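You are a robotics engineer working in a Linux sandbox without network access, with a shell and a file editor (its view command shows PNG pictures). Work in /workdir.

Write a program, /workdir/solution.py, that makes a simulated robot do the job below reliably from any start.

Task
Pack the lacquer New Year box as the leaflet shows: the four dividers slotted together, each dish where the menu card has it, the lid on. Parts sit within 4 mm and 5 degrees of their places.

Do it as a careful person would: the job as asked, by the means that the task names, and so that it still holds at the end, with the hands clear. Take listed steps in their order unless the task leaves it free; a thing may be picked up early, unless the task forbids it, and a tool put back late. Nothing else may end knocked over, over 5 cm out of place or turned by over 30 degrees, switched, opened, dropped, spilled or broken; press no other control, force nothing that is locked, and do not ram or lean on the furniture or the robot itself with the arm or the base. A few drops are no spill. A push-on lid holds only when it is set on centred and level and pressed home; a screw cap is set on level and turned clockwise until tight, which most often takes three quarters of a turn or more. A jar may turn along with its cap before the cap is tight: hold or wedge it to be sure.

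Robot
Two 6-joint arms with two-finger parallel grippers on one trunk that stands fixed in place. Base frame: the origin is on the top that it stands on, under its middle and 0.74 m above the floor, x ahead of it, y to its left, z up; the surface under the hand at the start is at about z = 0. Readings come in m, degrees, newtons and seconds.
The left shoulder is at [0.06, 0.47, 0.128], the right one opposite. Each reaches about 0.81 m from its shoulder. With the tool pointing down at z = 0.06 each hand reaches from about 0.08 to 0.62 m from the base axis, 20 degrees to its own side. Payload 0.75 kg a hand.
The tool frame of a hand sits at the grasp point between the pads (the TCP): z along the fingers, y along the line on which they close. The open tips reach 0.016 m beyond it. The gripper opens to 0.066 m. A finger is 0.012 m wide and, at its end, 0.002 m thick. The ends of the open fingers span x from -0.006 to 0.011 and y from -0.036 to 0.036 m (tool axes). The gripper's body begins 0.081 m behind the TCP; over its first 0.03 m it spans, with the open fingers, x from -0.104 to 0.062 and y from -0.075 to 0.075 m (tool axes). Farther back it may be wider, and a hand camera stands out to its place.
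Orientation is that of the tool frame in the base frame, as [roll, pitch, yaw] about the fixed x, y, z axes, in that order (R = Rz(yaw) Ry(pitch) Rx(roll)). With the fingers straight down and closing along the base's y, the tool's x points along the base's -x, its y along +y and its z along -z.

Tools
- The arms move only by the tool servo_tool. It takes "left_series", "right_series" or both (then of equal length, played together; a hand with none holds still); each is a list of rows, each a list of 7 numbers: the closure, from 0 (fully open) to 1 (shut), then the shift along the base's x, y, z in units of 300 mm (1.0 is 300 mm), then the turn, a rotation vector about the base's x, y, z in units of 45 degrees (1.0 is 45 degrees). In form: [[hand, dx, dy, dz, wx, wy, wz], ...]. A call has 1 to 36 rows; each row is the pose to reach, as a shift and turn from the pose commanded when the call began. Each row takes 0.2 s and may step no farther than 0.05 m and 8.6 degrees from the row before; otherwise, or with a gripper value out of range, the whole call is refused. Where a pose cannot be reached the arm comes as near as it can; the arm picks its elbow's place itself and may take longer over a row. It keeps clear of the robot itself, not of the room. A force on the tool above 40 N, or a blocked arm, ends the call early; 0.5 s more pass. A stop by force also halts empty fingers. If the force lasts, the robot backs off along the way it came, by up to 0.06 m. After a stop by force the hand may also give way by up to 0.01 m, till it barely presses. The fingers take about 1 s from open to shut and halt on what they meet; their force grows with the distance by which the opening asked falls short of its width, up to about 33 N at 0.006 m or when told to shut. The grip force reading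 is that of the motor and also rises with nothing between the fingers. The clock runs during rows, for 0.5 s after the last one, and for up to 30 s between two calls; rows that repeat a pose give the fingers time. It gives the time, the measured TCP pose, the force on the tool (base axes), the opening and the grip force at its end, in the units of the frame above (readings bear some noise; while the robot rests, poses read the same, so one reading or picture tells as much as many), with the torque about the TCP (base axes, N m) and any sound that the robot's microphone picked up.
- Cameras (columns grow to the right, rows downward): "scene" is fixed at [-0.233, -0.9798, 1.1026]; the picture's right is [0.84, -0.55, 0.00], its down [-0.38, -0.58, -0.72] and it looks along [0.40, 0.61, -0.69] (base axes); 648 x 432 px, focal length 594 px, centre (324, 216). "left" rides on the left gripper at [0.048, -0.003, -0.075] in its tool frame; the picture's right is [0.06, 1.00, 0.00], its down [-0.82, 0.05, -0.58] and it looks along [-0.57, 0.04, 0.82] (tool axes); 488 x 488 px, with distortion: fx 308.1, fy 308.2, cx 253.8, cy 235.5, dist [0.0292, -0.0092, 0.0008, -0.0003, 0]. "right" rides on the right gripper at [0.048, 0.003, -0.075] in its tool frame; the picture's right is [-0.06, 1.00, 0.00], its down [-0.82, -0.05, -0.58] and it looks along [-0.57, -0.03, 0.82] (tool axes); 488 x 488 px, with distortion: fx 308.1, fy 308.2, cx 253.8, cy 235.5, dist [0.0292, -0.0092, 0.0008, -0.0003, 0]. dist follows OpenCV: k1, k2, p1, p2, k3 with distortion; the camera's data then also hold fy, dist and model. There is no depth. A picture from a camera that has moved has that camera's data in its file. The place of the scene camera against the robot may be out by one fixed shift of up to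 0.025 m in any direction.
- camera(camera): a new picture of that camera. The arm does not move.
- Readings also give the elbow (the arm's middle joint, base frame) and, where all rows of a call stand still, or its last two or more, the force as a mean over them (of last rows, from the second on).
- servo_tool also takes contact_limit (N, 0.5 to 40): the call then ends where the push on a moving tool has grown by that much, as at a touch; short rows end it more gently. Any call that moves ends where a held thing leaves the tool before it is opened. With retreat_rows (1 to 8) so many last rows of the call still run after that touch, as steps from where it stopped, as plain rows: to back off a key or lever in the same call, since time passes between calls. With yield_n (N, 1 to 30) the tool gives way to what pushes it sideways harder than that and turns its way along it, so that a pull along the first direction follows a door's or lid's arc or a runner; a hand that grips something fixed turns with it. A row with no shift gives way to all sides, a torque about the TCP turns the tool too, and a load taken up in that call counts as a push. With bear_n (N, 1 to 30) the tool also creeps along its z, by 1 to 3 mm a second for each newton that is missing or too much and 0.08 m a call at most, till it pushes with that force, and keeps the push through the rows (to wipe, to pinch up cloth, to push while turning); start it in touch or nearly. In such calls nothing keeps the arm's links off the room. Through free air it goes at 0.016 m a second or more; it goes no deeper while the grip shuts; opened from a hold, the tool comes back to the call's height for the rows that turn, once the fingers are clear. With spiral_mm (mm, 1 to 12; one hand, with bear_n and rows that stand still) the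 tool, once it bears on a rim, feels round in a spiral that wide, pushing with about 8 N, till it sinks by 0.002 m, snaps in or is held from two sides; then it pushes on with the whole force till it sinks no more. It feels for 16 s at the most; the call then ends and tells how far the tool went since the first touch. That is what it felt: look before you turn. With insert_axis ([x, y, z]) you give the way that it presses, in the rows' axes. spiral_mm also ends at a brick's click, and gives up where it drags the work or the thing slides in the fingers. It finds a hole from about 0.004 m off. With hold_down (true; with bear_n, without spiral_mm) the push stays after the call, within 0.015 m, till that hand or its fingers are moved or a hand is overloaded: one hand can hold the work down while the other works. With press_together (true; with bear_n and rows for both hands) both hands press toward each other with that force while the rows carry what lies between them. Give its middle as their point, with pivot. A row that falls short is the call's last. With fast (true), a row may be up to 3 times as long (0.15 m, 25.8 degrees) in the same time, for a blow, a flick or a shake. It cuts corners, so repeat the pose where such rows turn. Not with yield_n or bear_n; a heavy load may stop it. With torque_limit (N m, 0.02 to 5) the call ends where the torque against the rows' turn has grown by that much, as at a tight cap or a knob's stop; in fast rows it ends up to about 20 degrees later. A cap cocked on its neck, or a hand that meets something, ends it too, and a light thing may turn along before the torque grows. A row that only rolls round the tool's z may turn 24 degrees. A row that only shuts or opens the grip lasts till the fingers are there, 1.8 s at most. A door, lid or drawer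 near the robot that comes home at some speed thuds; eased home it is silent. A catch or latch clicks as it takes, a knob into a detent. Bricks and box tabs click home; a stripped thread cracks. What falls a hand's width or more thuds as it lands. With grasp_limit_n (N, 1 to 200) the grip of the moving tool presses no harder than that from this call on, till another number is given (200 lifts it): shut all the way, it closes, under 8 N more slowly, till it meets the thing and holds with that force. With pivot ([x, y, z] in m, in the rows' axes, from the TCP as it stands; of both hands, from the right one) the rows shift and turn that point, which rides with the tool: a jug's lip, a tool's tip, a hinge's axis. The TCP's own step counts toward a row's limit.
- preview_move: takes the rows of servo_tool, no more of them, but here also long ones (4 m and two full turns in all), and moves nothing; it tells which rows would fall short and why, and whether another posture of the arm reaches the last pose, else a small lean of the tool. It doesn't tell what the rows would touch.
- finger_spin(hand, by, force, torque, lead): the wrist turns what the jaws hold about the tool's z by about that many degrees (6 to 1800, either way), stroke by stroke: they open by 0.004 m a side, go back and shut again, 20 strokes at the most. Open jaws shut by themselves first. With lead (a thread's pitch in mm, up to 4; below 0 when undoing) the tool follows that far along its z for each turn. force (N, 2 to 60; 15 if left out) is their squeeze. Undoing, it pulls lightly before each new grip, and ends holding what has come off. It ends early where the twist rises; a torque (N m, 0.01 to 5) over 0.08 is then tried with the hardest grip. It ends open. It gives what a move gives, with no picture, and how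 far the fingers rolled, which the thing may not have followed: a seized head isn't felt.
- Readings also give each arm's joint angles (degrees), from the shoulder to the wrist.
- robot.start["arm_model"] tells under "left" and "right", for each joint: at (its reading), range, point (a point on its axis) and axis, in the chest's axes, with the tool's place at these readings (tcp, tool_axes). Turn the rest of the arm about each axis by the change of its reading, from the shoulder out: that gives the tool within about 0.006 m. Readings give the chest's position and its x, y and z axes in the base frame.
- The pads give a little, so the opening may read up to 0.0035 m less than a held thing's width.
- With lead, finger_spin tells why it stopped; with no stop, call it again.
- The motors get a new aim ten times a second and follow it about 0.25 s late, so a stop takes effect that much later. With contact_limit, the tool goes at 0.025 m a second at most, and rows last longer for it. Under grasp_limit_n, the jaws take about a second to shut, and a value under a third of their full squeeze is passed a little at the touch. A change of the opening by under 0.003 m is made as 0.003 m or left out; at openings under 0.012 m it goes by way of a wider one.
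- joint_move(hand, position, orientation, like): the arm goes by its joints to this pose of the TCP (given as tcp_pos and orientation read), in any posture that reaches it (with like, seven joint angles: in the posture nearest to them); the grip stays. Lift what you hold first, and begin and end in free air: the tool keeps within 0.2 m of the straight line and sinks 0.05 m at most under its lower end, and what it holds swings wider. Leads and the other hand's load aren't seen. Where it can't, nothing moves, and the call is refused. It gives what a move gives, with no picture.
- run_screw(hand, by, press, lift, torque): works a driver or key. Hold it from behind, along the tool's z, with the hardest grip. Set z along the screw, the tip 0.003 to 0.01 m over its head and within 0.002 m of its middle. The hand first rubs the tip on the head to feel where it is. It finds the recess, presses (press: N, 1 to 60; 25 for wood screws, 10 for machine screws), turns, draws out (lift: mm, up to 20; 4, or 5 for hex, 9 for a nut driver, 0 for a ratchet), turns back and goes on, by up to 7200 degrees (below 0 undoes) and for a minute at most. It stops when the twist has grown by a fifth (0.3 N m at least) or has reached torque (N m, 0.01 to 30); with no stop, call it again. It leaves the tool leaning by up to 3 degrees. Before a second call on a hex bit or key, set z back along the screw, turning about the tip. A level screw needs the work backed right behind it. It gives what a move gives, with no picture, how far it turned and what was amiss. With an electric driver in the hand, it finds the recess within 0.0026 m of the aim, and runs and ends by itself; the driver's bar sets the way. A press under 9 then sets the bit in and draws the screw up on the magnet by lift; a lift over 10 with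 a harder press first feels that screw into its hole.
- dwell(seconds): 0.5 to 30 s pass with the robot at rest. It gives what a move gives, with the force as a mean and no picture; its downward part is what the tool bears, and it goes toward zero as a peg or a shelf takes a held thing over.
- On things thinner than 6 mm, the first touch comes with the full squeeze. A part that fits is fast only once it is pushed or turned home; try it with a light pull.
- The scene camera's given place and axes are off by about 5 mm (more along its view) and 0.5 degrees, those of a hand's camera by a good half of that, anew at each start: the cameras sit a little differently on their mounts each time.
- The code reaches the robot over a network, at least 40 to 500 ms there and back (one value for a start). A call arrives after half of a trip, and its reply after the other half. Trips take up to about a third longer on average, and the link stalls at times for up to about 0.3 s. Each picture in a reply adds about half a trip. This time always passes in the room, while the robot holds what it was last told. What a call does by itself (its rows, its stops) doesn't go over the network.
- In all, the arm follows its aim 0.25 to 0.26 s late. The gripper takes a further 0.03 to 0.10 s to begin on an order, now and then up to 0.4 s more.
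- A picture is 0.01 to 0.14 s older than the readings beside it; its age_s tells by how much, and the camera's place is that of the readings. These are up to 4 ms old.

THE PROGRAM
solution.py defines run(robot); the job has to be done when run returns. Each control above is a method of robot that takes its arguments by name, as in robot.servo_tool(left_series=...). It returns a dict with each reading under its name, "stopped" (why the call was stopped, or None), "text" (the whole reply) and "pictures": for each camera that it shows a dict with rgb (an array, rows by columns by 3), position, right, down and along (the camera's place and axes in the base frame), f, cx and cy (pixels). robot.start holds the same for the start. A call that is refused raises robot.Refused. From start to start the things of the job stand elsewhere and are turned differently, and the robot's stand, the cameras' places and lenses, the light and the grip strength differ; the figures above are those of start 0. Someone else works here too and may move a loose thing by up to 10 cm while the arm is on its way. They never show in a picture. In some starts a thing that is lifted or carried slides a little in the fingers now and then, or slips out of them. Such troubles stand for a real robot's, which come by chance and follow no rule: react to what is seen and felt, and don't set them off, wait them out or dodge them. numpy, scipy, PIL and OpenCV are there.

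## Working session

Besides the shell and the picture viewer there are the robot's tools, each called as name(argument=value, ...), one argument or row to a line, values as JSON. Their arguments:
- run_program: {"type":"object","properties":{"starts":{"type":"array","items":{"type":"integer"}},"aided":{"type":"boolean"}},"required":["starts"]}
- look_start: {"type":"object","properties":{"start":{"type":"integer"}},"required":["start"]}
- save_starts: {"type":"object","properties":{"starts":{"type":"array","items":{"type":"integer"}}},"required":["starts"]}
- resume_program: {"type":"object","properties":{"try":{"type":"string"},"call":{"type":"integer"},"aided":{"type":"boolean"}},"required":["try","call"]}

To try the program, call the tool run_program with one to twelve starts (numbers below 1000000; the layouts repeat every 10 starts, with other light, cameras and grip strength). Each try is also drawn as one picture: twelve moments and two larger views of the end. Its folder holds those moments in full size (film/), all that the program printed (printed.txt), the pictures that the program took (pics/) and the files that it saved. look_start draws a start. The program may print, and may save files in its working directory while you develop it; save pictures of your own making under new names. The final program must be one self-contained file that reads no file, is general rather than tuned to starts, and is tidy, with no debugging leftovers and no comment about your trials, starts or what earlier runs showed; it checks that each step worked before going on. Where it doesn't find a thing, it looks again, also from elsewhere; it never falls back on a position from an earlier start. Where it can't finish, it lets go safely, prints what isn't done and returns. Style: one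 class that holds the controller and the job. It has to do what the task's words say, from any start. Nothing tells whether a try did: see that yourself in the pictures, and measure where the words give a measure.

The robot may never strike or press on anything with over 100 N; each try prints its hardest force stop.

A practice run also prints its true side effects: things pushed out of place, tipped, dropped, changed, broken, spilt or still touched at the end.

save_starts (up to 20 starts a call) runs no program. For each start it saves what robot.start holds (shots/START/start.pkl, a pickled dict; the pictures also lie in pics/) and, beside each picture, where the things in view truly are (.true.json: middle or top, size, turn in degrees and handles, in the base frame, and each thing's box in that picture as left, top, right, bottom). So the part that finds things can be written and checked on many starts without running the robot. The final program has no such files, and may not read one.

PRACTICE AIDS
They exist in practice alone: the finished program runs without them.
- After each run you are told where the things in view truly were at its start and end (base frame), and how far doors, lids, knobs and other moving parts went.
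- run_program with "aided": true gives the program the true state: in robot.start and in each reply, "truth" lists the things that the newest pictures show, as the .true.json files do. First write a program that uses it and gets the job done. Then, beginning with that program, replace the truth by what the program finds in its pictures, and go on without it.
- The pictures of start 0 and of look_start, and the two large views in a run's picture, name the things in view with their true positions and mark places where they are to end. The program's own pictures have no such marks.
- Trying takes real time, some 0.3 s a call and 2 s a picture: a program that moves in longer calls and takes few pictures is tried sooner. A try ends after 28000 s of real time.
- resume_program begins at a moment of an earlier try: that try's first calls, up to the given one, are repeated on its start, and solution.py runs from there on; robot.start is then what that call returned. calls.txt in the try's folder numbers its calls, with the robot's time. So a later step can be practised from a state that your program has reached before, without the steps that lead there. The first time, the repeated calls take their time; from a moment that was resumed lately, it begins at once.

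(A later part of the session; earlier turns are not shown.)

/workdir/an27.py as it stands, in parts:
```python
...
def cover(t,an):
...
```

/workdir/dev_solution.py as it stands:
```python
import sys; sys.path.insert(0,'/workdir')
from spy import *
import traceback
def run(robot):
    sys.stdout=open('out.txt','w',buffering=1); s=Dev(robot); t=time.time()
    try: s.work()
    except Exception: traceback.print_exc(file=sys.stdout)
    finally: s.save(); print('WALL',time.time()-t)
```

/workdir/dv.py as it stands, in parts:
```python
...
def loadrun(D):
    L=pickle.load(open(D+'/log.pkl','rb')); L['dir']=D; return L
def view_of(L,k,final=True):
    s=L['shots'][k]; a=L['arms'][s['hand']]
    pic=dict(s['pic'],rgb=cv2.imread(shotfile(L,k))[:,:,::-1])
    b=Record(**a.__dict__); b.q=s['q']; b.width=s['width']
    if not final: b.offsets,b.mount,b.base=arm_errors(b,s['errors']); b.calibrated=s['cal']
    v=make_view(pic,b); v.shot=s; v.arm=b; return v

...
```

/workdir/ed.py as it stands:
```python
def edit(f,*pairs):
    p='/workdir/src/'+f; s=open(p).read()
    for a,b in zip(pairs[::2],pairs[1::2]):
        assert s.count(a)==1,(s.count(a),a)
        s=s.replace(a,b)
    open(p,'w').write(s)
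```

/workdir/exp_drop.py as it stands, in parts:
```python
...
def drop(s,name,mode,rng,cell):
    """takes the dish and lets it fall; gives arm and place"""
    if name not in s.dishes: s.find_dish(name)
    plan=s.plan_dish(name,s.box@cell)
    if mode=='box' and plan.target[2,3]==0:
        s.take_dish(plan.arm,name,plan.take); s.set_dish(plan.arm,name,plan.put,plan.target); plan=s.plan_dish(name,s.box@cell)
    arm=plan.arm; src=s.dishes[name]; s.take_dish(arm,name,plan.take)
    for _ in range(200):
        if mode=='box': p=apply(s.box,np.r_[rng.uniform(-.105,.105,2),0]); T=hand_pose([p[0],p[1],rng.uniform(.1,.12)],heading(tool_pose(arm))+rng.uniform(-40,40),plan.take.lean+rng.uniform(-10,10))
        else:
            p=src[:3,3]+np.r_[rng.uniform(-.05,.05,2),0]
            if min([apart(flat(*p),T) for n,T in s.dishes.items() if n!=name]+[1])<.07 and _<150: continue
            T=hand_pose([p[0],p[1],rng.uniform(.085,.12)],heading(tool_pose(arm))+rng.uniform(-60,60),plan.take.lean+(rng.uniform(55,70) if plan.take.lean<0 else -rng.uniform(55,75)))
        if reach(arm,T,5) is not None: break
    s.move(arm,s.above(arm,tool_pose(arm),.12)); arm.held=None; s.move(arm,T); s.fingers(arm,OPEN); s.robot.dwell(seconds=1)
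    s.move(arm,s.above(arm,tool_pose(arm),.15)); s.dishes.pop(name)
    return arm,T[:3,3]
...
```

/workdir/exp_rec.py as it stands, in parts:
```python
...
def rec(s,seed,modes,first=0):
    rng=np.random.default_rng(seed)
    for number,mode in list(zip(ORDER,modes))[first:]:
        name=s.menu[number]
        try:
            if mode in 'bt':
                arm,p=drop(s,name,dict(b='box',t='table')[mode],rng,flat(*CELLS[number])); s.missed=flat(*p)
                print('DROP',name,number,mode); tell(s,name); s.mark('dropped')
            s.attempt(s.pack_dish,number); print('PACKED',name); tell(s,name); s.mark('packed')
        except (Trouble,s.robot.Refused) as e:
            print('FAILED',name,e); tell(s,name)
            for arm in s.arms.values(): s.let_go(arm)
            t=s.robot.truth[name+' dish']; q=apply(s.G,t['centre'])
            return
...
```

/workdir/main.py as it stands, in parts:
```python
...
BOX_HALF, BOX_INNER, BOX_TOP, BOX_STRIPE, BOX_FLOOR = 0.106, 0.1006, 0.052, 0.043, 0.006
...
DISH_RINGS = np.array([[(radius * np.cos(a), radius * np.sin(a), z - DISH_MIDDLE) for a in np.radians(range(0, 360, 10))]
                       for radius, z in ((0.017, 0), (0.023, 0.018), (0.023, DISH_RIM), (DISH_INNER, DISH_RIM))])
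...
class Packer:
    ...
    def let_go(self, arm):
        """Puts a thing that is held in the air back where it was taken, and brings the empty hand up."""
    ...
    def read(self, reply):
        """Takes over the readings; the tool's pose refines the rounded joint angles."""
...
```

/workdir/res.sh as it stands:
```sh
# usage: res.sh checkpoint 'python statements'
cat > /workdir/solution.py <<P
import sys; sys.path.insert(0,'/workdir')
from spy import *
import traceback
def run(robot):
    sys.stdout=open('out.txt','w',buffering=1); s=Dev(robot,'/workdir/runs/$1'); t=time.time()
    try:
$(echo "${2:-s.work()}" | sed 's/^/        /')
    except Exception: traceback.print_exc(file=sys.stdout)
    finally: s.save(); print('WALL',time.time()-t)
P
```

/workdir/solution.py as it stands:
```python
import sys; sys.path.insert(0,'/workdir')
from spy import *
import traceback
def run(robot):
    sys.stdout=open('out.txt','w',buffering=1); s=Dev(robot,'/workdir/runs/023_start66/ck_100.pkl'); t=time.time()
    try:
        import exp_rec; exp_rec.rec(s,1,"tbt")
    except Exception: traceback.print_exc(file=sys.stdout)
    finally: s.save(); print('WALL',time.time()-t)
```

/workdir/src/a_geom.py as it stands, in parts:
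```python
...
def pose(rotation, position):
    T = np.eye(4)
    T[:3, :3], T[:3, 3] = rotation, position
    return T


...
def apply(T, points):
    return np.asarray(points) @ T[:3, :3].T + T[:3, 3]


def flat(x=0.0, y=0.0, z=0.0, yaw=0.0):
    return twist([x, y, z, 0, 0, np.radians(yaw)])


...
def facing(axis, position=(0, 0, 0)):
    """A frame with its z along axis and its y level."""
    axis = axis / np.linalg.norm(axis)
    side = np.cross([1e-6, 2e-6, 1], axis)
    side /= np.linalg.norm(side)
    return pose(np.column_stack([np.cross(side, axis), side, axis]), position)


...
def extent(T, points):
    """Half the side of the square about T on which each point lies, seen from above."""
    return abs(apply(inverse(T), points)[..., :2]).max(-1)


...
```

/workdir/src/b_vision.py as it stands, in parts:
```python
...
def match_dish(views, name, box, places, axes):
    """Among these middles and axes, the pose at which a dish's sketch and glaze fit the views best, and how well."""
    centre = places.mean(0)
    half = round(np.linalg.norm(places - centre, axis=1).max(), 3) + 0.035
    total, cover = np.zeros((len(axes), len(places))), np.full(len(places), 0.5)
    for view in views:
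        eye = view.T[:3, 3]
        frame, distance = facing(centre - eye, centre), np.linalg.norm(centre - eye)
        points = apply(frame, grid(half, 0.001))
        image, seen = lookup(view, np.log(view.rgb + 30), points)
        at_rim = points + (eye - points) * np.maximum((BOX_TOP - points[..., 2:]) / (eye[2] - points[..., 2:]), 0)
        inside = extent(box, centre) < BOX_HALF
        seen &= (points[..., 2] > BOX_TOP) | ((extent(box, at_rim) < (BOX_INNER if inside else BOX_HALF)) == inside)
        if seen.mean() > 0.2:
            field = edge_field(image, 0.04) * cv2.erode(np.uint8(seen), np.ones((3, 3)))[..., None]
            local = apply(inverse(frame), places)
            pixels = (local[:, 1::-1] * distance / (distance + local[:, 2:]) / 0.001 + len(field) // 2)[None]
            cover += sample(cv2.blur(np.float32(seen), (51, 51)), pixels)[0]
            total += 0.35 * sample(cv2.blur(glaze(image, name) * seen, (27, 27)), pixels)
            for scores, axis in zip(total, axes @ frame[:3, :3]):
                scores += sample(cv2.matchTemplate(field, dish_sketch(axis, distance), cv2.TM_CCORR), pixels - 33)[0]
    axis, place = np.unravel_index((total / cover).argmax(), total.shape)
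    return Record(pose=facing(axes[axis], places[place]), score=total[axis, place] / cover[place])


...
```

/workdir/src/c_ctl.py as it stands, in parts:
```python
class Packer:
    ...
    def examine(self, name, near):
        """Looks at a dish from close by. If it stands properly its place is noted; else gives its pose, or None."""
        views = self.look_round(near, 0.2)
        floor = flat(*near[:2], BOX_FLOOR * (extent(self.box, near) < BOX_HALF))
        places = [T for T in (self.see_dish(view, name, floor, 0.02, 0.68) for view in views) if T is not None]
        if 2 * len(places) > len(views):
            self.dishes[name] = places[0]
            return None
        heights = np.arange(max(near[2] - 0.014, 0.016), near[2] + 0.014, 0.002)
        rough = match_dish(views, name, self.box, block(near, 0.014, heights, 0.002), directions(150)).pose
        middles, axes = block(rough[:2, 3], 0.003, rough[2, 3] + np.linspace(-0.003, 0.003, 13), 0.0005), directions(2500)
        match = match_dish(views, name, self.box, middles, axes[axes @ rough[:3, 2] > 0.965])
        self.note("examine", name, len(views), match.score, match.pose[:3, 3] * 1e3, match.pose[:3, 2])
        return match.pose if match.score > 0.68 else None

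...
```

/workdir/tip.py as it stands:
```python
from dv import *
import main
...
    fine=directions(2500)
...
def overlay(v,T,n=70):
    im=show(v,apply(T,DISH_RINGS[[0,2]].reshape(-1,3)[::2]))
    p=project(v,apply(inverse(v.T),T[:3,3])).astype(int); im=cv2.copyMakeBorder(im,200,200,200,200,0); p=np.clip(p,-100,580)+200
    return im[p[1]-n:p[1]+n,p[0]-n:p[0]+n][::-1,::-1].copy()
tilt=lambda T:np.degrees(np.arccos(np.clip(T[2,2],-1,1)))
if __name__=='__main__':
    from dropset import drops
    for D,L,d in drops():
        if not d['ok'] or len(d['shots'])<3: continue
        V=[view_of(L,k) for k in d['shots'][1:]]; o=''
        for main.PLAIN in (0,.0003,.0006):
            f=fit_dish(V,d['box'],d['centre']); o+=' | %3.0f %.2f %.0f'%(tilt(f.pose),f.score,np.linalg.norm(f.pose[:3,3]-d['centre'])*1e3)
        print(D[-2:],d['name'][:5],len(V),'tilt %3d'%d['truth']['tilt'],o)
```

resume_program(
  try="023_start66",
  call=238,
  aided=true,
)

```text
start 66: the program ran to its end; ended at 352 s after 21 calls; force stops 0; side effects: none; picture: runs/025_start66/film.png
truly, at the start (base frame, m): lacquer box middle [0.324, -0.166, 0.026], turned -81.0 degrees; gold divider middle [0.21, -0.421, 0.017], turned -88.0 degrees; black divider middle [0.27, -0.42, 0.017], turned -88.0 degrees; gold divider middle [0.24, -0.421, 0.017], turned -88.0 degrees; black divider middle [0.3, -0.419, 0.017], turned -88.0 degrees; bean dish middle [0.354, 0.03, 0.019], turned -77.0 degrees; chestnut dish middle [0.207, 0.219, 0.019], turned -88.0 degrees; pea dish middle [0.432, 0.141, 0.019], turned -3.0 degrees; fish cake dish middle [0.23, 0.019, 0.019], turned 24.0 degrees; prawn dish middle [0.432, 0.217, 0.019], turned 64.0 degrees; omelette dish middle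 [0.144, 0.049, 0.019], turned 146.0 degrees; kelp dish middle [0.426, 0.016, 0.019], turned 162.0 degrees; lotus root dish middle [0.309, 0.229, 0.019], turned 153.0 degrees; roe dish middle [0.279, 0.111, 0.019], turned -110.0 degrees; lacquer lid middle [0.461, -0.451, 0.018], turned -93.0 degrees; leaflet middle [0.597, 0.01, 0.133], turned -86.0 degrees
truly, at the end (base frame, m): lacquer box middle [0.324, -0.166, 0.026], turned -81.0 degrees; gold divider middle [0.358, -0.161, 0.018], turned -81.0 degrees; black divider middle [0.319, -0.133, 0.018], turned -171.0 degrees; gold divider middle [0.29, -0.171, 0.018], turned -81.0 degrees; black divider middle [0.329, -0.199, 0.018], turned -171.0 degrees; bean dish middle [0.354, 0.03, 0.019], turned -77.0 degrees; chestnut dish middle [0.207, 0.219, 0.019], turned -88.0 degrees; pea dish middle [0.432, 0.141, 0.019], turned -3.0 degrees; fish cake dish middle [0.23, 0.019, 0.019], turned 24.0 degrees; prawn dish middle [0.432, 0.217, 0.019], turned 64.0 degrees; omelette dish middle [0.144, 0.049, 0.019], turned 146.0 degrees; kelp dish middle [0.426, 0.016, 0.019], turned 162.0 degrees; lotus root dish middle [0.309, 0.229, 0.019], turned 153.0 degrees; roe dish middle [0.285, 0.115, 0.019], turned -109.0 degrees; lacquer lid middle [0.461, -0.451, 0.018], turned -93.0 degrees; spinner nut middle [0.237, 0.45, 0.013], turned -90.0 degrees
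```

```bash
cd /workdir; cat runs/025_start66/out.txt
```

```text
252 see roe 0.8166 1.7174 1.7174 [0.89 0.25]
253 settle 0 [ 0.03 -0.55 -0.53 -1.67  2.35  0.61]
254 see roe 0.8126 1.9677 1.9677 [ 0.01 -0.11]
255 settle 0 [ 0.18  0.74 -0.32  0.23  1.63  0.88]
256 see roe 0.766 2.0276 2.0276 [-0.05  0.08]
257 width 0.0456
NOTE 258 ['stopped in row 4 (right hand): the held thing left the tool; the commanded pose is now the measured one']
FAILED roe a part slipped out of the right hand
  TRUTH roe [282.66 113.46  19.  ] box [  5.35 284.27  19.  ] tilt 0 listed True
WALL 19.040210247039795
```

```bash
cd /workdir; python3 - <<'P'
s=open('exp_rec.py').read()
s=s.replace("""                arm,p=drop(s,name,dict(b='box',t='table')[mode],rng,flat(*CELLS[number])); s.missed=flat(*p)
""","""                try: arm,p=drop(s,name,dict(b='box',t='table')[mode],rng,flat(*CELLS[number])); s.missed=flat(*p)
                except Trouble as e:
                    print('REAL',e)
                    for arm in s.arms.values(): s.let_go(arm)
""")
open('exp_rec.py','w').write(s)
P
sh res.sh 023_start66/ck_100.pkl 'import exp_rec; exp_rec.rec(s,1,"ttbtb")'
```

```text
(no output)
```

resume_program(
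  try="023_start66",
  call=238,
  aided=true,
)

```text
start 66: the program ran to its end; ended at 728 s after 213 calls; force stops 0; side effects: none; picture: runs/026_start66/film.png
truly, at the start (base frame, m): lacquer box middle [0.324, -0.166, 0.026], turned -81.0 degrees; gold divider middle [0.21, -0.421, 0.017], turned -88.0 degrees; black divider middle [0.27, -0.42, 0.017], turned -88.0 degrees; gold divider middle [0.24, -0.421, 0.017], turned -88.0 degrees; black divider middle [0.3, -0.419, 0.017], turned -88.0 degrees; bean dish middle [0.354, 0.03, 0.019], turned -77.0 degrees; chestnut dish middle [0.207, 0.219, 0.019], turned -88.0 degrees; pea dish middle [0.432, 0.141, 0.019], turned -3.0 degrees; fish cake dish middle [0.23, 0.019, 0.019], turned 24.0 degrees; prawn dish middle [0.432, 0.217, 0.019], turned 64.0 degrees; omelette dish middle [0.144, 0.049, 0.019], turned 146.0 degrees; kelp dish middle [0.426, 0.016, 0.019], turned 162.0 degrees; lotus root dish middle [0.309, 0.229, 0.019], turned 153.0 degrees; roe dish middle [0.279, 0.111, 0.019], turned -110.0 degrees; lacquer lid middle [0.461, -0.451, 0.018], turned -93.0 degrees; leaflet middle [0.597, 0.01, 0.133], turned -86.0 degrees
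truly, at the end (base frame, m): lacquer box middle [0.324, -0.166, 0.026], turned -81.0 degrees; gold divider middle [0.358, -0.161, 0.018], turned -81.0 degrees; black divider middle [0.319, -0.133, 0.018], turned -171.0 degrees; gold divider middle [0.291, -0.171, 0.018], turned -81.0 degrees; black divider middle [0.33, -0.199, 0.018], turned -171.0 degrees; bean dish middle [0.354, 0.03, 0.019], turned -77.0 degrees; chestnut dish middle [0.207, 0.219, 0.019], turned -88.0 degrees; pea dish middle [0.432, 0.141, 0.019], turned -3.0 degrees; fish cake dish middle [0.23, 0.019, 0.019], turned 24.0 degrees; prawn dish middle [0.432, 0.217, 0.019], turned 64.0 degrees; omelette dish middle [0.144, 0.049, 0.019], turned 146.0 degrees; kelp dish middle [0.426, 0.016, 0.019], turned 162.0 degrees; lotus root dish middle [0.321, 0.264, 0.019], turned -109.0 degrees; roe dish middle [0.402, -0.221, 0.025], turned 174.0 degrees; lacquer lid middle [0.461, -0.451, 0.018], turned -93.0 degrees; divider rack middle [0.254, -0.42, 0.008], turned -89.0 degrees
```

```bash
cd /workdir; grep -v "settle\|approach\| see \|track" runs/026_start66/out.txt
```

```text
258 width 0.0456
REAL a pose is out of the right arm's reach
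DROP roe 2 t
  TRUTH roe [276.65 109.48  93.  ] box [ -1.2  281.26  93.  ] tilt 1 listed True
MARK 101 dropped 260 t=353
293 likely roe [0.28 0.11] 0.43 [0.32 0.04 0.02]
293 likely roe [0.28 0.11] 0.4198 [0.25 0.22 0.02]
301 likely roe [0.17 0.11] 0.4522 [0.19 0.   0.02]
310 examine roe 4 0.4419 [178.5  11.   15.5] [ 0.87  0.48 -0.03]
310 likely roe [0.17 0.11] 0.4367 [0.25 0.21 0.02]
318 likely roe [0.39 0.11] 0.5679 [0.51 0.09 0.02]
324 examine roe 3 0.6039 [501.5  90.   24.5] [-0.93 -0.05 -0.37]
324 likely roe [0.39 0.11] 0.4759 [0.45 0.18 0.02]
333 examine roe 4 0.5576 [461.5 174.5  13. ] [ 0.91 -0.02  0.41]
NOTE 337 ['heard: thud']
344 likely roe [ 0.17 -0.11] 0.5458 [ 0.29 -0.15  0.06]
352 examine roe 4 0.2866 [ 307.  -165.5   47. ] [0.12 0.76 0.64]
352 likely roe [ 0.17 -0.11] 0.5084 [ 0.16 -0.15  0.02]
367 plan roe right [ 0.16 -0.14] [ 0.4  -0.22] -25 (54, 8.9) (-36, 3.2)
376 width 0.0452
390 lower -0.003 [-0.08  0.04 -4.45 -4.51  4.45  0.14]
406 plan roe right [ 0.4  -0.22] [ 0.4  -0.22] 15 (144, 2.1) (144, 2.2)
415 width 0.0452
423 lower -0.003 [-0.2  -1.02 -1.17 -4.25  2.48 -0.47]
PACKED roe
  TRUTH roe [ 398.58 -222.92   25.  ] box [ 68.13 -66.08  25.  ] tilt 0 listed True
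MARK 102 packed 434 t=703
446 width 0.0452
NOTE 449 ['heard: thud']
Traceback (most recent call last):
  File "solution.py", line 7, in run
    import exp_rec; exp_rec.rec(s,1,"ttbtb")
                    ~~~~~~~~~~~^^^^^^^^^^^^^
  File "/workdir/exp_rec.py", line 11, in rec
    try: arm,p=drop(s,name,dict(b='box',t='table')[mode],rng,flat(*CELLS[number])); s.missed=flat(*p)
               ~~~~^^^^^^^^^^^^^^^^^^^^^^^^^^^^^^^^^^^^^^^^^^^^^^^^^^^^^^^^^^^^^^^
  File "/workdir/exp_drop.py", line 22, in drop
    s.move(arm,s.above(arm,tool_pose(arm),.15)); s.dishes.pop(name)
                                                 ~~~~~~~~~~~~^^^^^^
KeyError: 'lotus root'
WALL 395.0618405342102
```

```bash
cd /workdir; python3 - <<'P'
s=open('exp_drop.py').read()
s=s.replace("s.dishes.pop(name)\n","s.dishes.pop(name,None)\n")
s=s.replace("rng.uniform(55,70) if plan.take.lean<0 else -rng.uniform(55,75)))","rng.uniform(45,70)*rng.choice([-1,1])))")
s=s.replace("for _ in range(200):","for _ in range(600):")
open('exp_drop.py','w').write(s)
P
grep -n "hand_pose" exp_drop.py; sh res.sh 026_start66/ck_102.pkl 'import exp_rec; exp_rec.rec(s,1,"ttbtb",1)'
```

```text
15:        if mode=='box': p=apply(s.box,np.r_[rng.uniform(-.105,.105,2),0]); T=hand_pose([p[0],p[1],rng.uniform(.1,.12)],heading(tool_pose(arm))+rng.uniform(-40,40),plan.take.lean+rng.uniform(-10,10))
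19:            T=hand_pose([p[0],p[1],rng.uniform(.085,.12)],heading(tool_pose(arm))+rng.uniform(-60,60),plan.take.lean+(rng.uniform(45,70)*rng.choice([-1,1])))
```

resume_program(
  try="026_start66",
  call=434,
  aided=true,
)

```text
start 66: the program ran to its end; ended at 2086 s after 626 calls; force stops 1, the hardest at 48 N; side effects: fan propeller was pushed out of place; picture: runs/027_start66/film.png
truly, at the start (base frame, m): lacquer box middle [0.324, -0.166, 0.026], turned -81.0 degrees; gold divider middle [0.21, -0.421, 0.017], turned -88.0 degrees; black divider middle [0.27, -0.42, 0.017], turned -88.0 degrees; gold divider middle [0.24, -0.421, 0.017], turned -88.0 degrees; black divider middle [0.3, -0.419, 0.017], turned -88.0 degrees; bean dish middle [0.354, 0.03, 0.019], turned -77.0 degrees; chestnut dish middle [0.207, 0.219, 0.019], turned -88.0 degrees; pea dish middle [0.432, 0.141, 0.019], turned -3.0 degrees; fish cake dish middle [0.23, 0.019, 0.019], turned 24.0 degrees; prawn dish middle [0.432, 0.217, 0.019], turned 64.0 degrees; omelette dish middle [0.144, 0.049, 0.019], turned 146.0 degrees; kelp dish middle [0.426, 0.016, 0.019], turned 162.0 degrees; lotus root dish middle [0.309, 0.229, 0.019], turned 153.0 degrees; roe dish middle [0.279, 0.111, 0.019], turned -110.0 degrees; lacquer lid middle [0.461, -0.451, 0.018], turned -93.0 degrees; leaflet middle [0.597, 0.01, 0.133], turned -86.0 degrees
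truly, at the end (base frame, m): lacquer box middle [0.324, -0.166, 0.026], turned -81.0 degrees; gold divider middle [0.358, -0.16, 0.018], turned -81.0 degrees; black divider middle [0.319, -0.132, 0.018], turned -171.0 degrees; gold divider middle [0.291, -0.171, 0.018], turned -81.0 degrees; black divider middle [0.33, -0.199, 0.018], turned -171.0 degrees; bean dish middle [0.354, 0.03, 0.019], turned -77.0 degrees; chestnut dish middle [0.207, 0.219, 0.019], turned -88.0 degrees; pea dish middle [0.432, 0.141, 0.019], turned -3.0 degrees; fish cake dish middle [0.23, 0.019, 0.019], turned 24.0 degrees; prawn dish middle [0.432, 0.217, 0.019], turned 64.0 degrees; omelette dish middle [0.144, 0.049, 0.019], turned 146.0 degrees; kelp dish middle [0.398, -0.219, 0.029], turned 37.0 degrees; lotus root dish middle [0.391, -0.157, 0.025], turned 122.0 degrees; roe dish middle [0.057, 0.04, 0.023], turned 131.0 degrees; lacquer lid middle [0.461, -0.451, 0.018], turned -93.0 degrees; oil cup middle [0.307, 0.49, 0.015], turned -90.0 degrees
```

```bash
cd /workdir; grep -v "settle\|approach\| see \|track" runs/027_start66/out.txt
```

```text
446 width 0.0452
DROP lotus root 1 t
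  TRUTH lotus root [311.18 273.37  23.  ] box [ 58.46 437.75  23.  ] tilt 90 listed True
MARK 103 dropped 452 t=730
484 likely lotus root [0.31 0.27] 0.7733 [0.31 0.27 0.02]
492 examine lotus root 4 0.9408 [309.8  270.77  22.5 ] [0.99 0.1  0.02]
493 tipped grip left -60 0.008 0.064 0.006 [ 0.49 -0.   -0.87]
494 upright goal -45 30 tilt 15 [ 0.16 -0.03]
502 width 0.0449
513 lower -0.004 [-0.74  0.61 -2.69  3.2   5.57  1.9 ]
543 plan lotus root right [ 0.15 -0.02] [ 0.39 -0.16] -25 (84, 13.6) (54, 3.2)
553 width 0.0456
567 lower -0.003 [-0.43  0.31 -3.1   1.96 -0.38  1.82]
PACKED lotus root
  TRUTH lotus root [ 387.78 -158.88   25.  ] box [67.08 -1.39 25.  ] tilt 0 listed True
MARK 104 packed 578 t=935
594 width 0.0445
DROP kelp 0 b
  TRUTH kelp [ 394.58 -220.9    29.  ] box [ 64.19 -63.72  29.  ] tilt 72 listed True
MARK 105 dropped 600 t=957
635 likely kelp [ 0.39 -0.18] 0.5121 [ 0.39 -0.22  0.06]
643 examine kelp 4 0.604 [ 388.74 -221.57   41.  ] [0.06 0.74 0.66]
643 likely kelp [ 0.39 -0.18] 0.4784 [ 0.4  -0.22  0.06]
651 examine kelp 4 0.5987 [ 389.24 -221.57   41.  ] [0.06 0.74 0.66]
659 likely kelp [ 0.39 -0.11] 0.5377 [ 0.4  -0.21  0.05]
667 examine kelp 4 0.6248 [ 392.5 -220.5   38. ] [-0.97 -0.03 -0.26]
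667 likely kelp [ 0.39 -0.11] 0.5176 [ 0.27 -0.17  0.02]
675 examine kelp 4 0.3361 [ 255.5 -181.    19. ] [ 0.21 -0.82  0.53]
683 likely kelp [ 0.39 -0.33] 0.4198 [ 0.39 -0.23  0.06]
683 likely kelp [ 0.39 -0.33] 0.419 [ 0.28 -0.25  0.02]
687 likely kelp [ 0.55 -0.11] 0.3067 [ 0.53 -0.14  0.02]
687 likely kelp [ 0.55 -0.11] 0.3016 [ 0.51 -0.04  0.02]
693 likely kelp [ 0.55 -0.33] 0.5004 [ 0.63 -0.41  0.02]
693 examine kelp 0 0.0 [ 613.  -424.5   13. ] [0.01 0.03 1.  ]
693 likely kelp [ 0.55 -0.33] 0.3544 [ 0.63 -0.34  0.02]
701 likely kelp [ 0.17 -0.11] 0.5037 [ 0.25 -0.17  0.02]
709 examine kelp 4 0.361 [ 247.5 -183.5   21. ] [ 0.15 -0.85  0.5 ]
709 likely kelp [ 0.17 -0.11] 0.4418 [ 0.24 -0.11  0.02]
717 likely kelp [ 0.17 -0.33] 0.3847 [ 0.24 -0.21  0.06]
717 likely kelp [ 0.17 -0.33] 0.3451 [ 0.21 -0.36  0.02]
726 likely kelp [0.39 0.11] 0.3339 [0.51 0.14 0.02]
726 likely kelp [0.39 0.11] 0.262 [0.45 0.18 0.02]
732 likely kelp [0.55 0.11] 0.3777 [ 0.53 -0.01  0.02]
732 likely kelp [0.55 0.11] 0.3452 [0.51 0.14 0.02]
740 likely kelp [0.17 0.11] 0.4319 [0.05 0.03 0.02]
740 likely kelp [0.17 0.11] 0.3001 [0.21 0.04 0.02]
748 likely kelp [0.39 0.33] 0.6217 [0.44 0.41 0.02]
757 examine kelp 4 0.686 [439.5 414.5  15.5] [ 0.6  -0.68 -0.43]
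758 tipped grip left 110 0.001 0.064 0.006 [-0.09  0.   -1.  ]
761 upright goal 40 150 tilt -70 [ 0.16 -0.03]
769 width 0.0238
769 TROUBLE the left hand missed its grip
808 likely kelp [0.44 0.41] 0.689 [0.38 0.44 0.02]
816 examine kelp 4 0.6951 [381. 437.  13.] [-0.51 -0.63 -0.59]
817 tipped grip left -90 -0.005 0.064 0.006 [ 0.59  0.   -0.81]
818 upright goal -55 30 tilt 35 [ 0.16 -0.03]
826 width 0.0
826 TROUBLE the left hand missed its grip
863 likely kelp [0.38 0.44] 0.6319 [0.37 0.46 0.02]
871 examine kelp 4 0.6746 [373. 460.  13.] [0.23 0.81 0.54]
871 likely kelp [0.38 0.44] 0.5863 [0.42 0.43 0.02]
879 examine kelp 4 0.7003 [427. 435.  13.] [ 0.74  0.61 -0.28]
880 tipped grip left 100 0.001 0.064 0.0054 [-0.11  0.   -0.99]
882 upright goal 40 90 tilt -60 [ 0.16 -0.03]
NOTE 888 ['stopped in row 6 (left hand): the force on the tool passed its limit at 48 N (the readings are from after the stop); the commanded pose is now the measured one']
888 TROUBLE the left arm met something
924 likely kelp [0.43 0.44] 0.6913 [0.38 0.46 0.02]
932 examine kelp 4 0.6918 [378.5 462.   13. ] [-0.46 -0.63 -0.63]
933 tipped grip left -100 -0.005 0.064 0.006 [ 0.49  0.   -0.87]
934 upright goal -55 30 tilt 45 [ 0.16 -0.03]
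943 width 0.0
943 TROUBLE the left hand missed its grip
980 likely kelp [0.38 0.46] 0.6315 [0.36 0.48 0.02]
988 examine kelp 4 0.695 [362.5 484.5  13. ] [ 0.22  0.57 -0.79]
989 tipped grip left -110 -0.005 0.064 0.0054 [ 0.54  0.   -0.84]
990 upright goal -55 30 tilt 55 [ 0.16 -0.03]
1000 TROUBLE the left hand did not get to its place
1036 likely kelp [0.36 0.48] 0.6381 [0.37 0.48 0.02]
1044 examine kelp 4 0.6849 [368.5 485.   13. ] [-0.66 -0.49  0.57]
1045 tipped grip left -50 0.008 0.064 0.0051 [ 0.1  0.  -1. ]
1046 upright goal -35 0 tilt 15 [ 0.16 -0.03]
1054 width 0.0313
1054 TROUBLE the left hand missed its grip
FAILED kelp the left hand missed its grip
  TRUTH kelp [ 394.58 -220.9    29.  ] box [ 64.19 -63.72  29.  ] tilt 72 listed False
WALL 1118.3387849330902
```

```bash
cd /workdir; cat tip2.py dropset.py | head -120
```

```text
from tip import *
from dropset import drops
from multiprocessing import Pool
def job(a):
    D,i=a; L=loadrun(D); d=L['state']['drops'][i]; V=[view_of(L,k) for k in d['shots'][1:]]; t=time.time()
    o=''; kind=list(DISHES).index(d['name']); z=d['centre'][2]; floor=0.006 if extent(d['box'],d['centre'])<.1 else 0
    for v in V:
        F=[f for f in spot_dishes(v,flat(*d['centre'][:2],floor),0.02,0.5)]
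        o+=' '.join('%.2f/%.1f/%.1f'%(f.score,f.kinds[kind],f.kinds.min()) for f in F)+';'
    known=[apply(T,[0,0,DISH_MIDDLE]) for T in d['others'].values()]+[apply(L['state']['G'],x['centre']) for x in L['shots'][d['shots'][1]]['truth'] if 'dish' in x['name'] and x['name']!=d['name']+' dish']
    R=[]
    for c in grid(0.08,0.08).reshape(-1,3)+d['centre']+[.02,.013,0]:
        P=block(c,0.04,np.arange(0.019,0.07 if extent(d['box'],c)<.15 else .026,0.003),0.0025)
        P=P[np.linalg.norm(P[:,None]-known,axis=2).min(1)>.034]
        f=match_dish(V,d['name'],d['box'],P,directions(70)); R.append((f.score,np.linalg.norm(f.pose[:3,3]-d['centre'])*1e3,f))
    R.sort(key=lambda r:-r[0]); R=[(a,b,g.score,tilt(g.pose)) for a,b,f in R[:3] for g in [fit_dish(V,d['name'],d['box'],f.pose[:3,3])]]; o=''
    return '%s %s %d tilt %3d | %s | %s %.0fs'%(D[-2:],d['name'][:5],len(V),d['truth']['tilt'],' '.join('%.2f@%.0f>%.2f(%.0f) '%r for r in R[:4]),o,time.time()-t)
if __name__=='__main__':
    cv2.setNumThreads(1)
    J=[(D,[x is d for x in L['state']['drops']].index(True)) for D,L,d in drops() if d['ok'] and len(d['shots'])>2]
    for r in Pool(8).imap(job,J): print(r)
from dv import *
def drops():
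    for D in sorted(glob.glob('runs/023*')):
        L=loadrun(D)
        for d in L['state']['drops']:
            tr=[t for k in d['shots'] for t in L['shots'][k]['truth'] or [] if t['name']==d['name']+' dish']
            d['ok']=bool(tr) and bool(L['shots'][d['shots'][-1]]['truth']); yield D,L,d
if __name__=='__main__':
    ims=[]
    for D,L,d in drops():
        if not d['ok'] or d['truth']['tilt']==0: continue
        row=[]
        for k in d['shots'][1:4]:
            v=view_of(L,k); p=project(v,apply(inverse(v.T),d['centre'])).astype(int)
            im=cv2.copyMakeBorder(cv2.imread(L['shots'][k]['file']),200,200,200,200,0); p=np.clip(p,-100,580)+200
            c=im[p[1]-70:p[1]+70,p[0]-70:p[0]+70][::-1,::-1].copy(); cv2.putText(c,'%s %s %d'%(D[-2:],d['name'][:4],d['truth']['tilt']),(2,12),0,.4,(255,0,255),1); ims.append(c)
    mont(ims,'v/a.png',12,1,flip=False)
```

View /workdir/runs/027_start66/film.png

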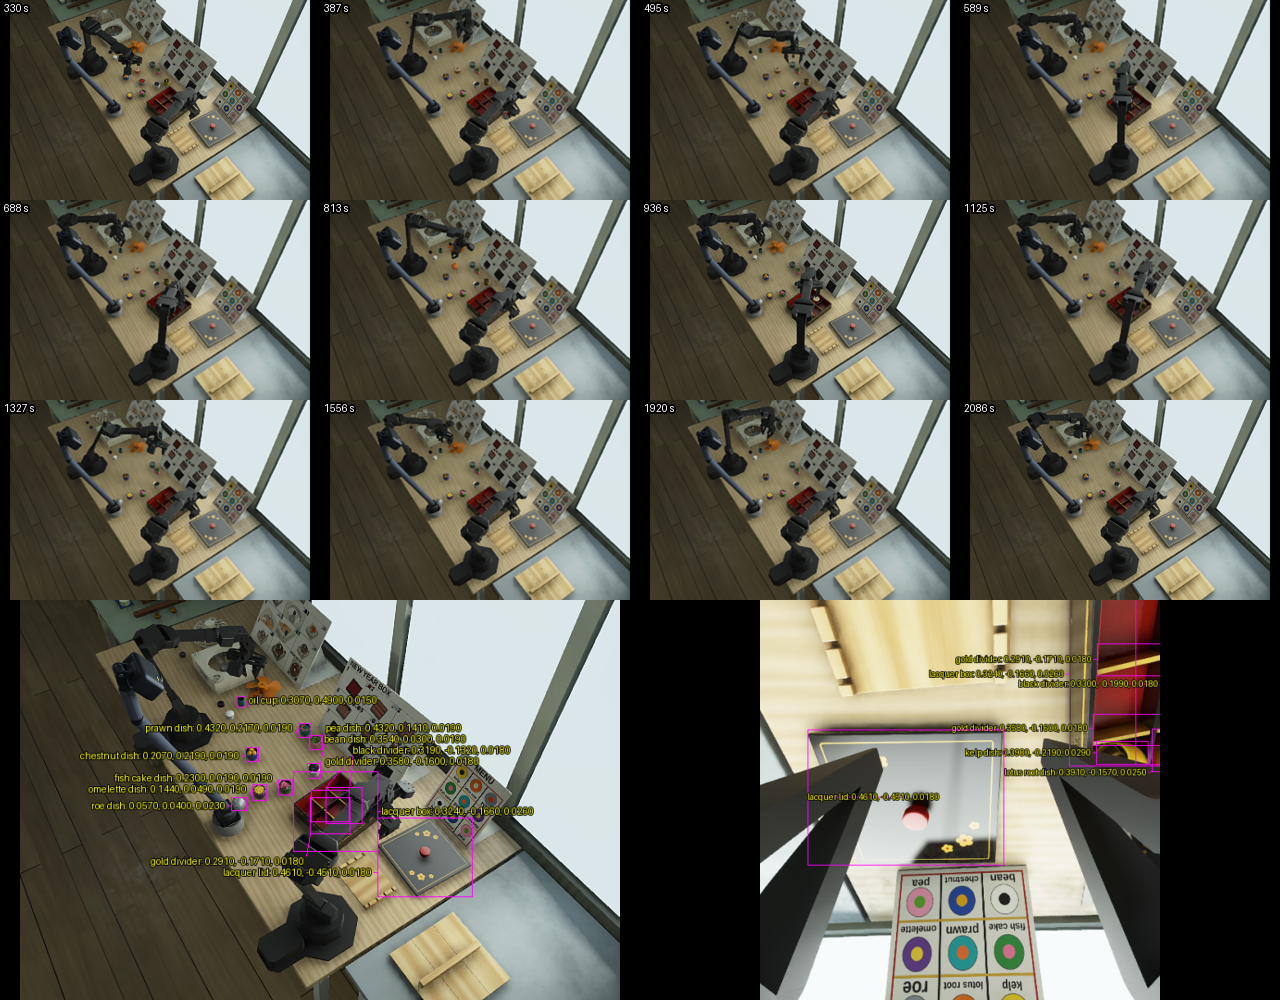

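```bash
cd /workdir; python3 - <<'P'
from ed import edit
edit('b_vision.py','''    axis, place = np.unravel_index((total / cover).argmax(), total.shape)
    return Record(pose=facing(axes[axis], places[place]), score=total[axis, place] / cover[place])
''','''    feet = places[:, 2] + np.array([[apply(facing(axis), DISH_RINGS)[..., 2].min()] for axis in axes])
    unsupported = np.where(extent(box, places) < BOX_HALF + 0.025, np.maximum(-feet, 0), abs(feet))
    scores = total / cover - 30 * np.maximum(unsupported - 0.002, 0)
    axis, place = np.unravel_index(scores.argmax(), scores.shape)
    return Record(pose=facing(axes[axis], places[place]), score=scores[axis, place])
''',
'''    """Among these middles and axes, the pose at which a dish's sketch and glaze fit the views best, and how well."""''',
'''    """Among these middles and axes, the resting pose in which a dish fits the views best, and how well it fits."""''')
edit('c_ctl.py','match.score > 0.68 else None','match.score > 0.7 else None')
P
sh build.sh; cat tip.py | head -40; grep -n "def " dv.py; cat mont.py | head -20
```

```text
from dv import *
import main
def fit_dish(views, name, box, near):
    f = match_dish(views, name, box, block(near, 0.014, np.arange(max(near[2]-0.014,0.016),near[2]+0.014,0.002), 0.002), directions(150)); place,axis=f.pose[:3,3],f.pose[:3,2]
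    fine=directions(2500)
    return match_dish(views, name, box, block(place, 0.003, place[2]+np.arange(-0.003,0.0031,0.0005), 0.0005), fine[fine@axis>0.965])
def overlay(v,T,n=70):
    im=show(v,apply(T,DISH_RINGS[[0,2]].reshape(-1,3)[::2]))
    p=project(v,apply(inverse(v.T),T[:3,3])).astype(int); im=cv2.copyMakeBorder(im,200,200,200,200,0); p=np.clip(p,-100,580)+200
    return im[p[1]-n:p[1]+n,p[0]-n:p[0]+n][::-1,::-1].copy()
tilt=lambda T:np.degrees(np.arccos(np.clip(T[2,2],-1,1)))
if __name__=='__main__':
    from dropset import drops
    for D,L,d in drops():
        if not d['ok'] or len(d['shots'])<3: continue
        V=[view_of(L,k) for k in d['shots'][1:]]; o=''
        for main.PLAIN in (0,.0003,.0006):
            f=fit_dish(V,d['box'],d['centre']); o+=' | %3.0f %.2f %.0f'%(tilt(f.pose),f.score,np.linalg.norm(f.pose[:3,3]-d['centre'])*1e3)
        print(D[-2:],d['name'][:5],len(V),'tilt %3d'%d['truth']['tilt'],o)
5:def load006():
20:def top(v,T,half,cell):
24:def show(v,pts=(),col=(0,255,0),s=1,im=None,world=True):
31:def loadrun(D):
33:def view_of(L,k,final=True):
41:def recal(L):
47:def shotfile(L,k):
52:def alltruth(L):
57:def gauge(P,T):
import sys,cv2,numpy as np
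def mont(files,out,cols=3,scale=1,flip=True,label=True):
    ims=[]
    for f in files:
        im=cv2.imread(f) if isinstance(f,str) else f
        if flip and im.shape[0]==im.shape[1]: im=im[::-1,::-1].copy()
        if scale!=1: im=cv2.resize(im,None,fx=scale,fy=scale,interpolation=cv2.INTER_CUBIC if scale>1 else cv2.INTER_AREA)
        if label and isinstance(f,str): cv2.putText(im,f.split('/')[-1][:-4],(3,14),0,0.45,(255,0,255),1)
        ims.append(im)
    H=max(i.shape[0] for i in ims);W=max(i.shape[1] for i in ims)
    rows=(len(ims)+cols-1)//cols
    M=np.zeros((rows*H,cols*W,3),np.uint8)
    for k,i in enumerate(ims): M[k//cols*H:k//cols*H+i.shape[0],k%cols*W:k%cols*W+i.shape[1]]=i
    cv2.imwrite(out,M)
if __name__=='__main__':
    mont(sys.argv[4:],sys.argv[1],int(sys.argv[2]),float(sys.argv[3]))
```

```bash
cd /workdir; timeout 560 python3 tip2.py 2>&1 | tail -60
```

```text
61 roe 4 tilt 180 | 0.67@3>0.77(176)  0.42@145>0.46(139)  0.39@100>0.38(106)  |  49s
61 lotus 4 tilt 180 | 0.67@10>0.79(174)  0.59@146>0.62(92)  0.54@138>0.55(76)  |  47s
61 kelp 4 tilt  90 | 0.66@3>0.84(90)  0.40@22>0.82(90)  0.38@88>0.42(50)  |  49s
61 chest 4 tilt  90 | 0.80@4>0.93(89)  0.46@70>0.52(66)  0.46@123>0.52(58)  |  50s
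61 bean 4 tilt  90 | 0.77@1>0.99(91)  0.54@134>0.53(102)  0.41@43>0.62(36)  |  51s
62 lotus 4 tilt  90 | 0.77@3>0.89(89)  0.42@25>0.62(119)  0.38@151>0.57(128)  |  48s
62 prawn 2 tilt  72 | 0.69@3>0.74(71)  0.29@21>0.60(129)  0.20@146>0.26(94)  |  26s
62 pea 3 tilt  72 | 0.57@3>0.76(76)  0.48@147>0.53(94)  0.39@133>0.44(76)  |  37s
62 chest 4 tilt  90 | 0.67@6>0.87(89)  0.39@101>0.16(173)  0.38@95>0.06(44)  |  46s
62 bean 2 tilt  90 | 0.66@5>0.78(92)  0.53@120>0.61(134)  0.50@53>0.57(129)  |  26s
63 roe 4 tilt 180 | 0.62@7>0.72(176)  0.42@148>0.49(29)  0.42@79>0.42(90)  |  46s
63 lotus 4 tilt   0 | 0.83@7>0.86(176)  0.41@48>0.45(108)  0.40@47>0.45(108)  |  49s
63 chest 4 tilt   0 | 0.58@4>0.79(2)  0.45@101>0.49(163)  0.42@98>0.50(159)  |  49s
63 bean 2 tilt  90 | 0.74@10>0.78(162)  0.48@99>0.55(2)  0.43@107>0.46(9)  |  25s
65 roe 4 tilt 180 | 0.66@3>0.76(177)  0.47@111>0.52(21)  0.43@130>0.46(121)  |  48s
66 kelp 3 tilt 180 | 0.62@3>0.75(178)  0.48@128>0.54(110)  0.42@26>0.67(170)  |  39s
67 prawn 4 tilt 180 | 0.85@4>0.98(176)  0.41@159>0.45(126)  0.31@21>0.96(172)  |  39s
67 chest 4 tilt  90 | 0.85@1>0.96(89)  0.41@92>0.46(56)  0.36@64>0.38(64)  |  32s
67 bean 4 tilt  90 | 0.76@2>0.96(89)  0.45@120>0.58(63)  0.45@82>0.45(50)  |  31s
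```

```bash
cd /workdir; cat > t1.py <<'P'
from tip import *
L=loadrun('runs/027_start66'); box=L['state']['box']
def views(n): 
    k=[i for i,s in enumerate(L['shots']) if s['n']<=n][-4:]; return [view_of(L,i) for i in k]
for n,near in ((757,[.4395,.4145,.02]),(816,[.381,.437,.02]),(879,[.427,.435,.02]),(932,[.3785,.462,.02]),(1044,[.3685,.485,.02]),(643,[.3946,-.2209,.029]),(667,[.3946,-.2209,.029])):
    f=fit_dish(views(n),'kelp',box,np.array(near)); print(n,round(f.score,2),f.pose[:3,3]*1e3,tilt(f.pose))
P
python3 t1.py; ls runs/027_start66/s59*.png runs/027_start66/s6[0-4]*.png | tr '\n' ' '
```

```text
757 0.66 [438.5 414.5  25. ] 108.1074488099929
816 0.64 [378.5 434.5  20.5] 69.41479047183051
879 0.62 [427. 436.  21.] 67.24446798922827
932 0.62 [378. 460.  16.] 174.15441909072769
1044 0.63 [366.  484.   20.5] 70.43962348961345
643 0.86 [ 395.6 -219.9   31. ] 74.47849735530849
667 0.9 [ 396.1 -219.9   31. ] 74.47849735530849
runs/027_start66/s591_r.png runs/027_start66/s593_r.png runs/027_start66/s604_l.png runs/027_start66/s606_l.png runs/027_start66/s608_l.png runs/027_start66/s610_l.png runs/027_start66/s612_l.png runs/027_start66/s614_l.png runs/027_start66/s616_l.png runs/027_start66/s618_l.png runs/027_start66/s620_l.png runs/027_start66/s622_l.png runs/027_start66/s624_l.png runs/027_start66/s626_l.png runs/027_start66/s629_r.png runs/027_start66/s631_r.png runs/027_start66/s633_r.png runs/027_start66/s635_r.png runs/027_start66/s637_r.png runs/027_start66/s639_r.png runs/027_start66/s641_r.png runs/027_start66/s643_r.png runs/027_start66/s645_r.png runs/027_start66/s647_r.png runs/027_start66/s649_r.png 
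```

```bash
cd /workdir; cp dev_solution.py solution.py; cat ev.py rel.py
```

```text
from dv import *
def shot_tool(L,s):
    a=Record(**L['arms'][s['hand']].__dict__); a.offsets,a.mount,a.base=arm_errors(a,s['errors']); a.base=s['base']; return tool_pose(a,s['q'])
def events(D,thr=1.5,verbose=True):
    L=loadrun(D); T=alltruth(L); P=Record(); st=L['state']
    # gauge from the survey checkpoint
    try: ck=pickle.load(open(D+'/ck_survey.pkl','rb'))[1]; G=gauge(Record(box=ck['box'],lid=ck['lid']),T)
    except Exception as e: print('no gauge',e); return
    last={}; ref=None; out=[]; handled=set()
    for s in L['shots']:
        tr=s['truth'] or []; heldt=None
        if s.get('held') is not None:
            tool=shot_tool(L,s); H=tool@s['held']
            c=[(np.linalg.norm(apply(G,t['centre'])-apply(H,[0,0,.016])),i) for i,t in enumerate(tr) if 'rack' not in t['name'] and 'box' not in t['name']]
            if c and min(c)[0]<.04:
                heldt=tr[min(c)[1]]; d=apply(inverse(H),apply(G,heldt['centre'])); d=s['held'][:3,:3]@d; handled.add(heldt['name'])
                key=(s['hand'],heldt['name'],round(s['held'][0,3],5))
                if ref is None or ref[0]!=key: ref=(key,d,heldt['tilt'])
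                dd=(d-ref[1])*1e3
                if (np.linalg.norm(dd)>thr+1.5 or heldt['tilt']>3) and verbose: out.append('%d SLIDE %s %s %s tilt %s w %.1f'%(s['n'],s['hand'][0],heldt['name'],dd,heldt['tilt'],s['width']*1e3))
            else: out.append('%d LOST %s w %.1f'%(s['n'],s['hand'],s['width']*1e3))
        else: ref=None
        for t in tr:
            if t is heldt or 'divider' in t['name'] and 'rack' not in t['name'] or t['name']=='leaflet': 
                if t is heldt: last.pop(t['name'],None)
                continue
            p=np.array(t['centre'])
            if t['name'] in last and np.linalg.norm(p-last[t['name']][0])>.006: out.append('%d MOVED %s since %d: %s -> %s tilt %s yaw %s->%s'%(s['n'],t['name'],last[t['name']][1],last[t['name']][0]*1e3,p*1e3,t['tilt'],last[t['name']][2],t['yaw']))
            last[t['name']]=(p,s['n'],t['yaw'])
    return out
if __name__=='__main__':
    for D in sys.argv[1:]:
        print('==',D); o=events(D) or []
        for l in o[:14]: print('  ',l)
"""end state of aided runs relative to the box"""
from dv import *
import re
for D in sys.argv[1:]:
    t=open(D+'/out.txt').read(); L=loadrun(D); T={}
    for s in L['shots']:
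        for x in s['truth'] or []:
            if 'divider' not in x['name']: T[x['name']]=x
    B=T['lacquer box']; M=inverse(flat(*B['centre'][:2],0,B['yaw']+90)); menu=L['state']['menu']
    e=[np.linalg.norm(apply(M,T[n+' dish']['centre'])[:2]-c[:2])*1e3 for n,c in zip(menu,CELLS)]
    l=T['lacquer lid']; m=re.findall(r'MARK (\d+) .* (\d+) t=',t)[-1]
    print(D[-2:],'steps',m,'dishes',np.round(e,1),'lid',apply(M,l['centre'])*1e3,l['yaw']-B['yaw'],l['tilt'],'| replaced',len(re.findall(r'plan .* (\[.*\]) \1',t)))
```

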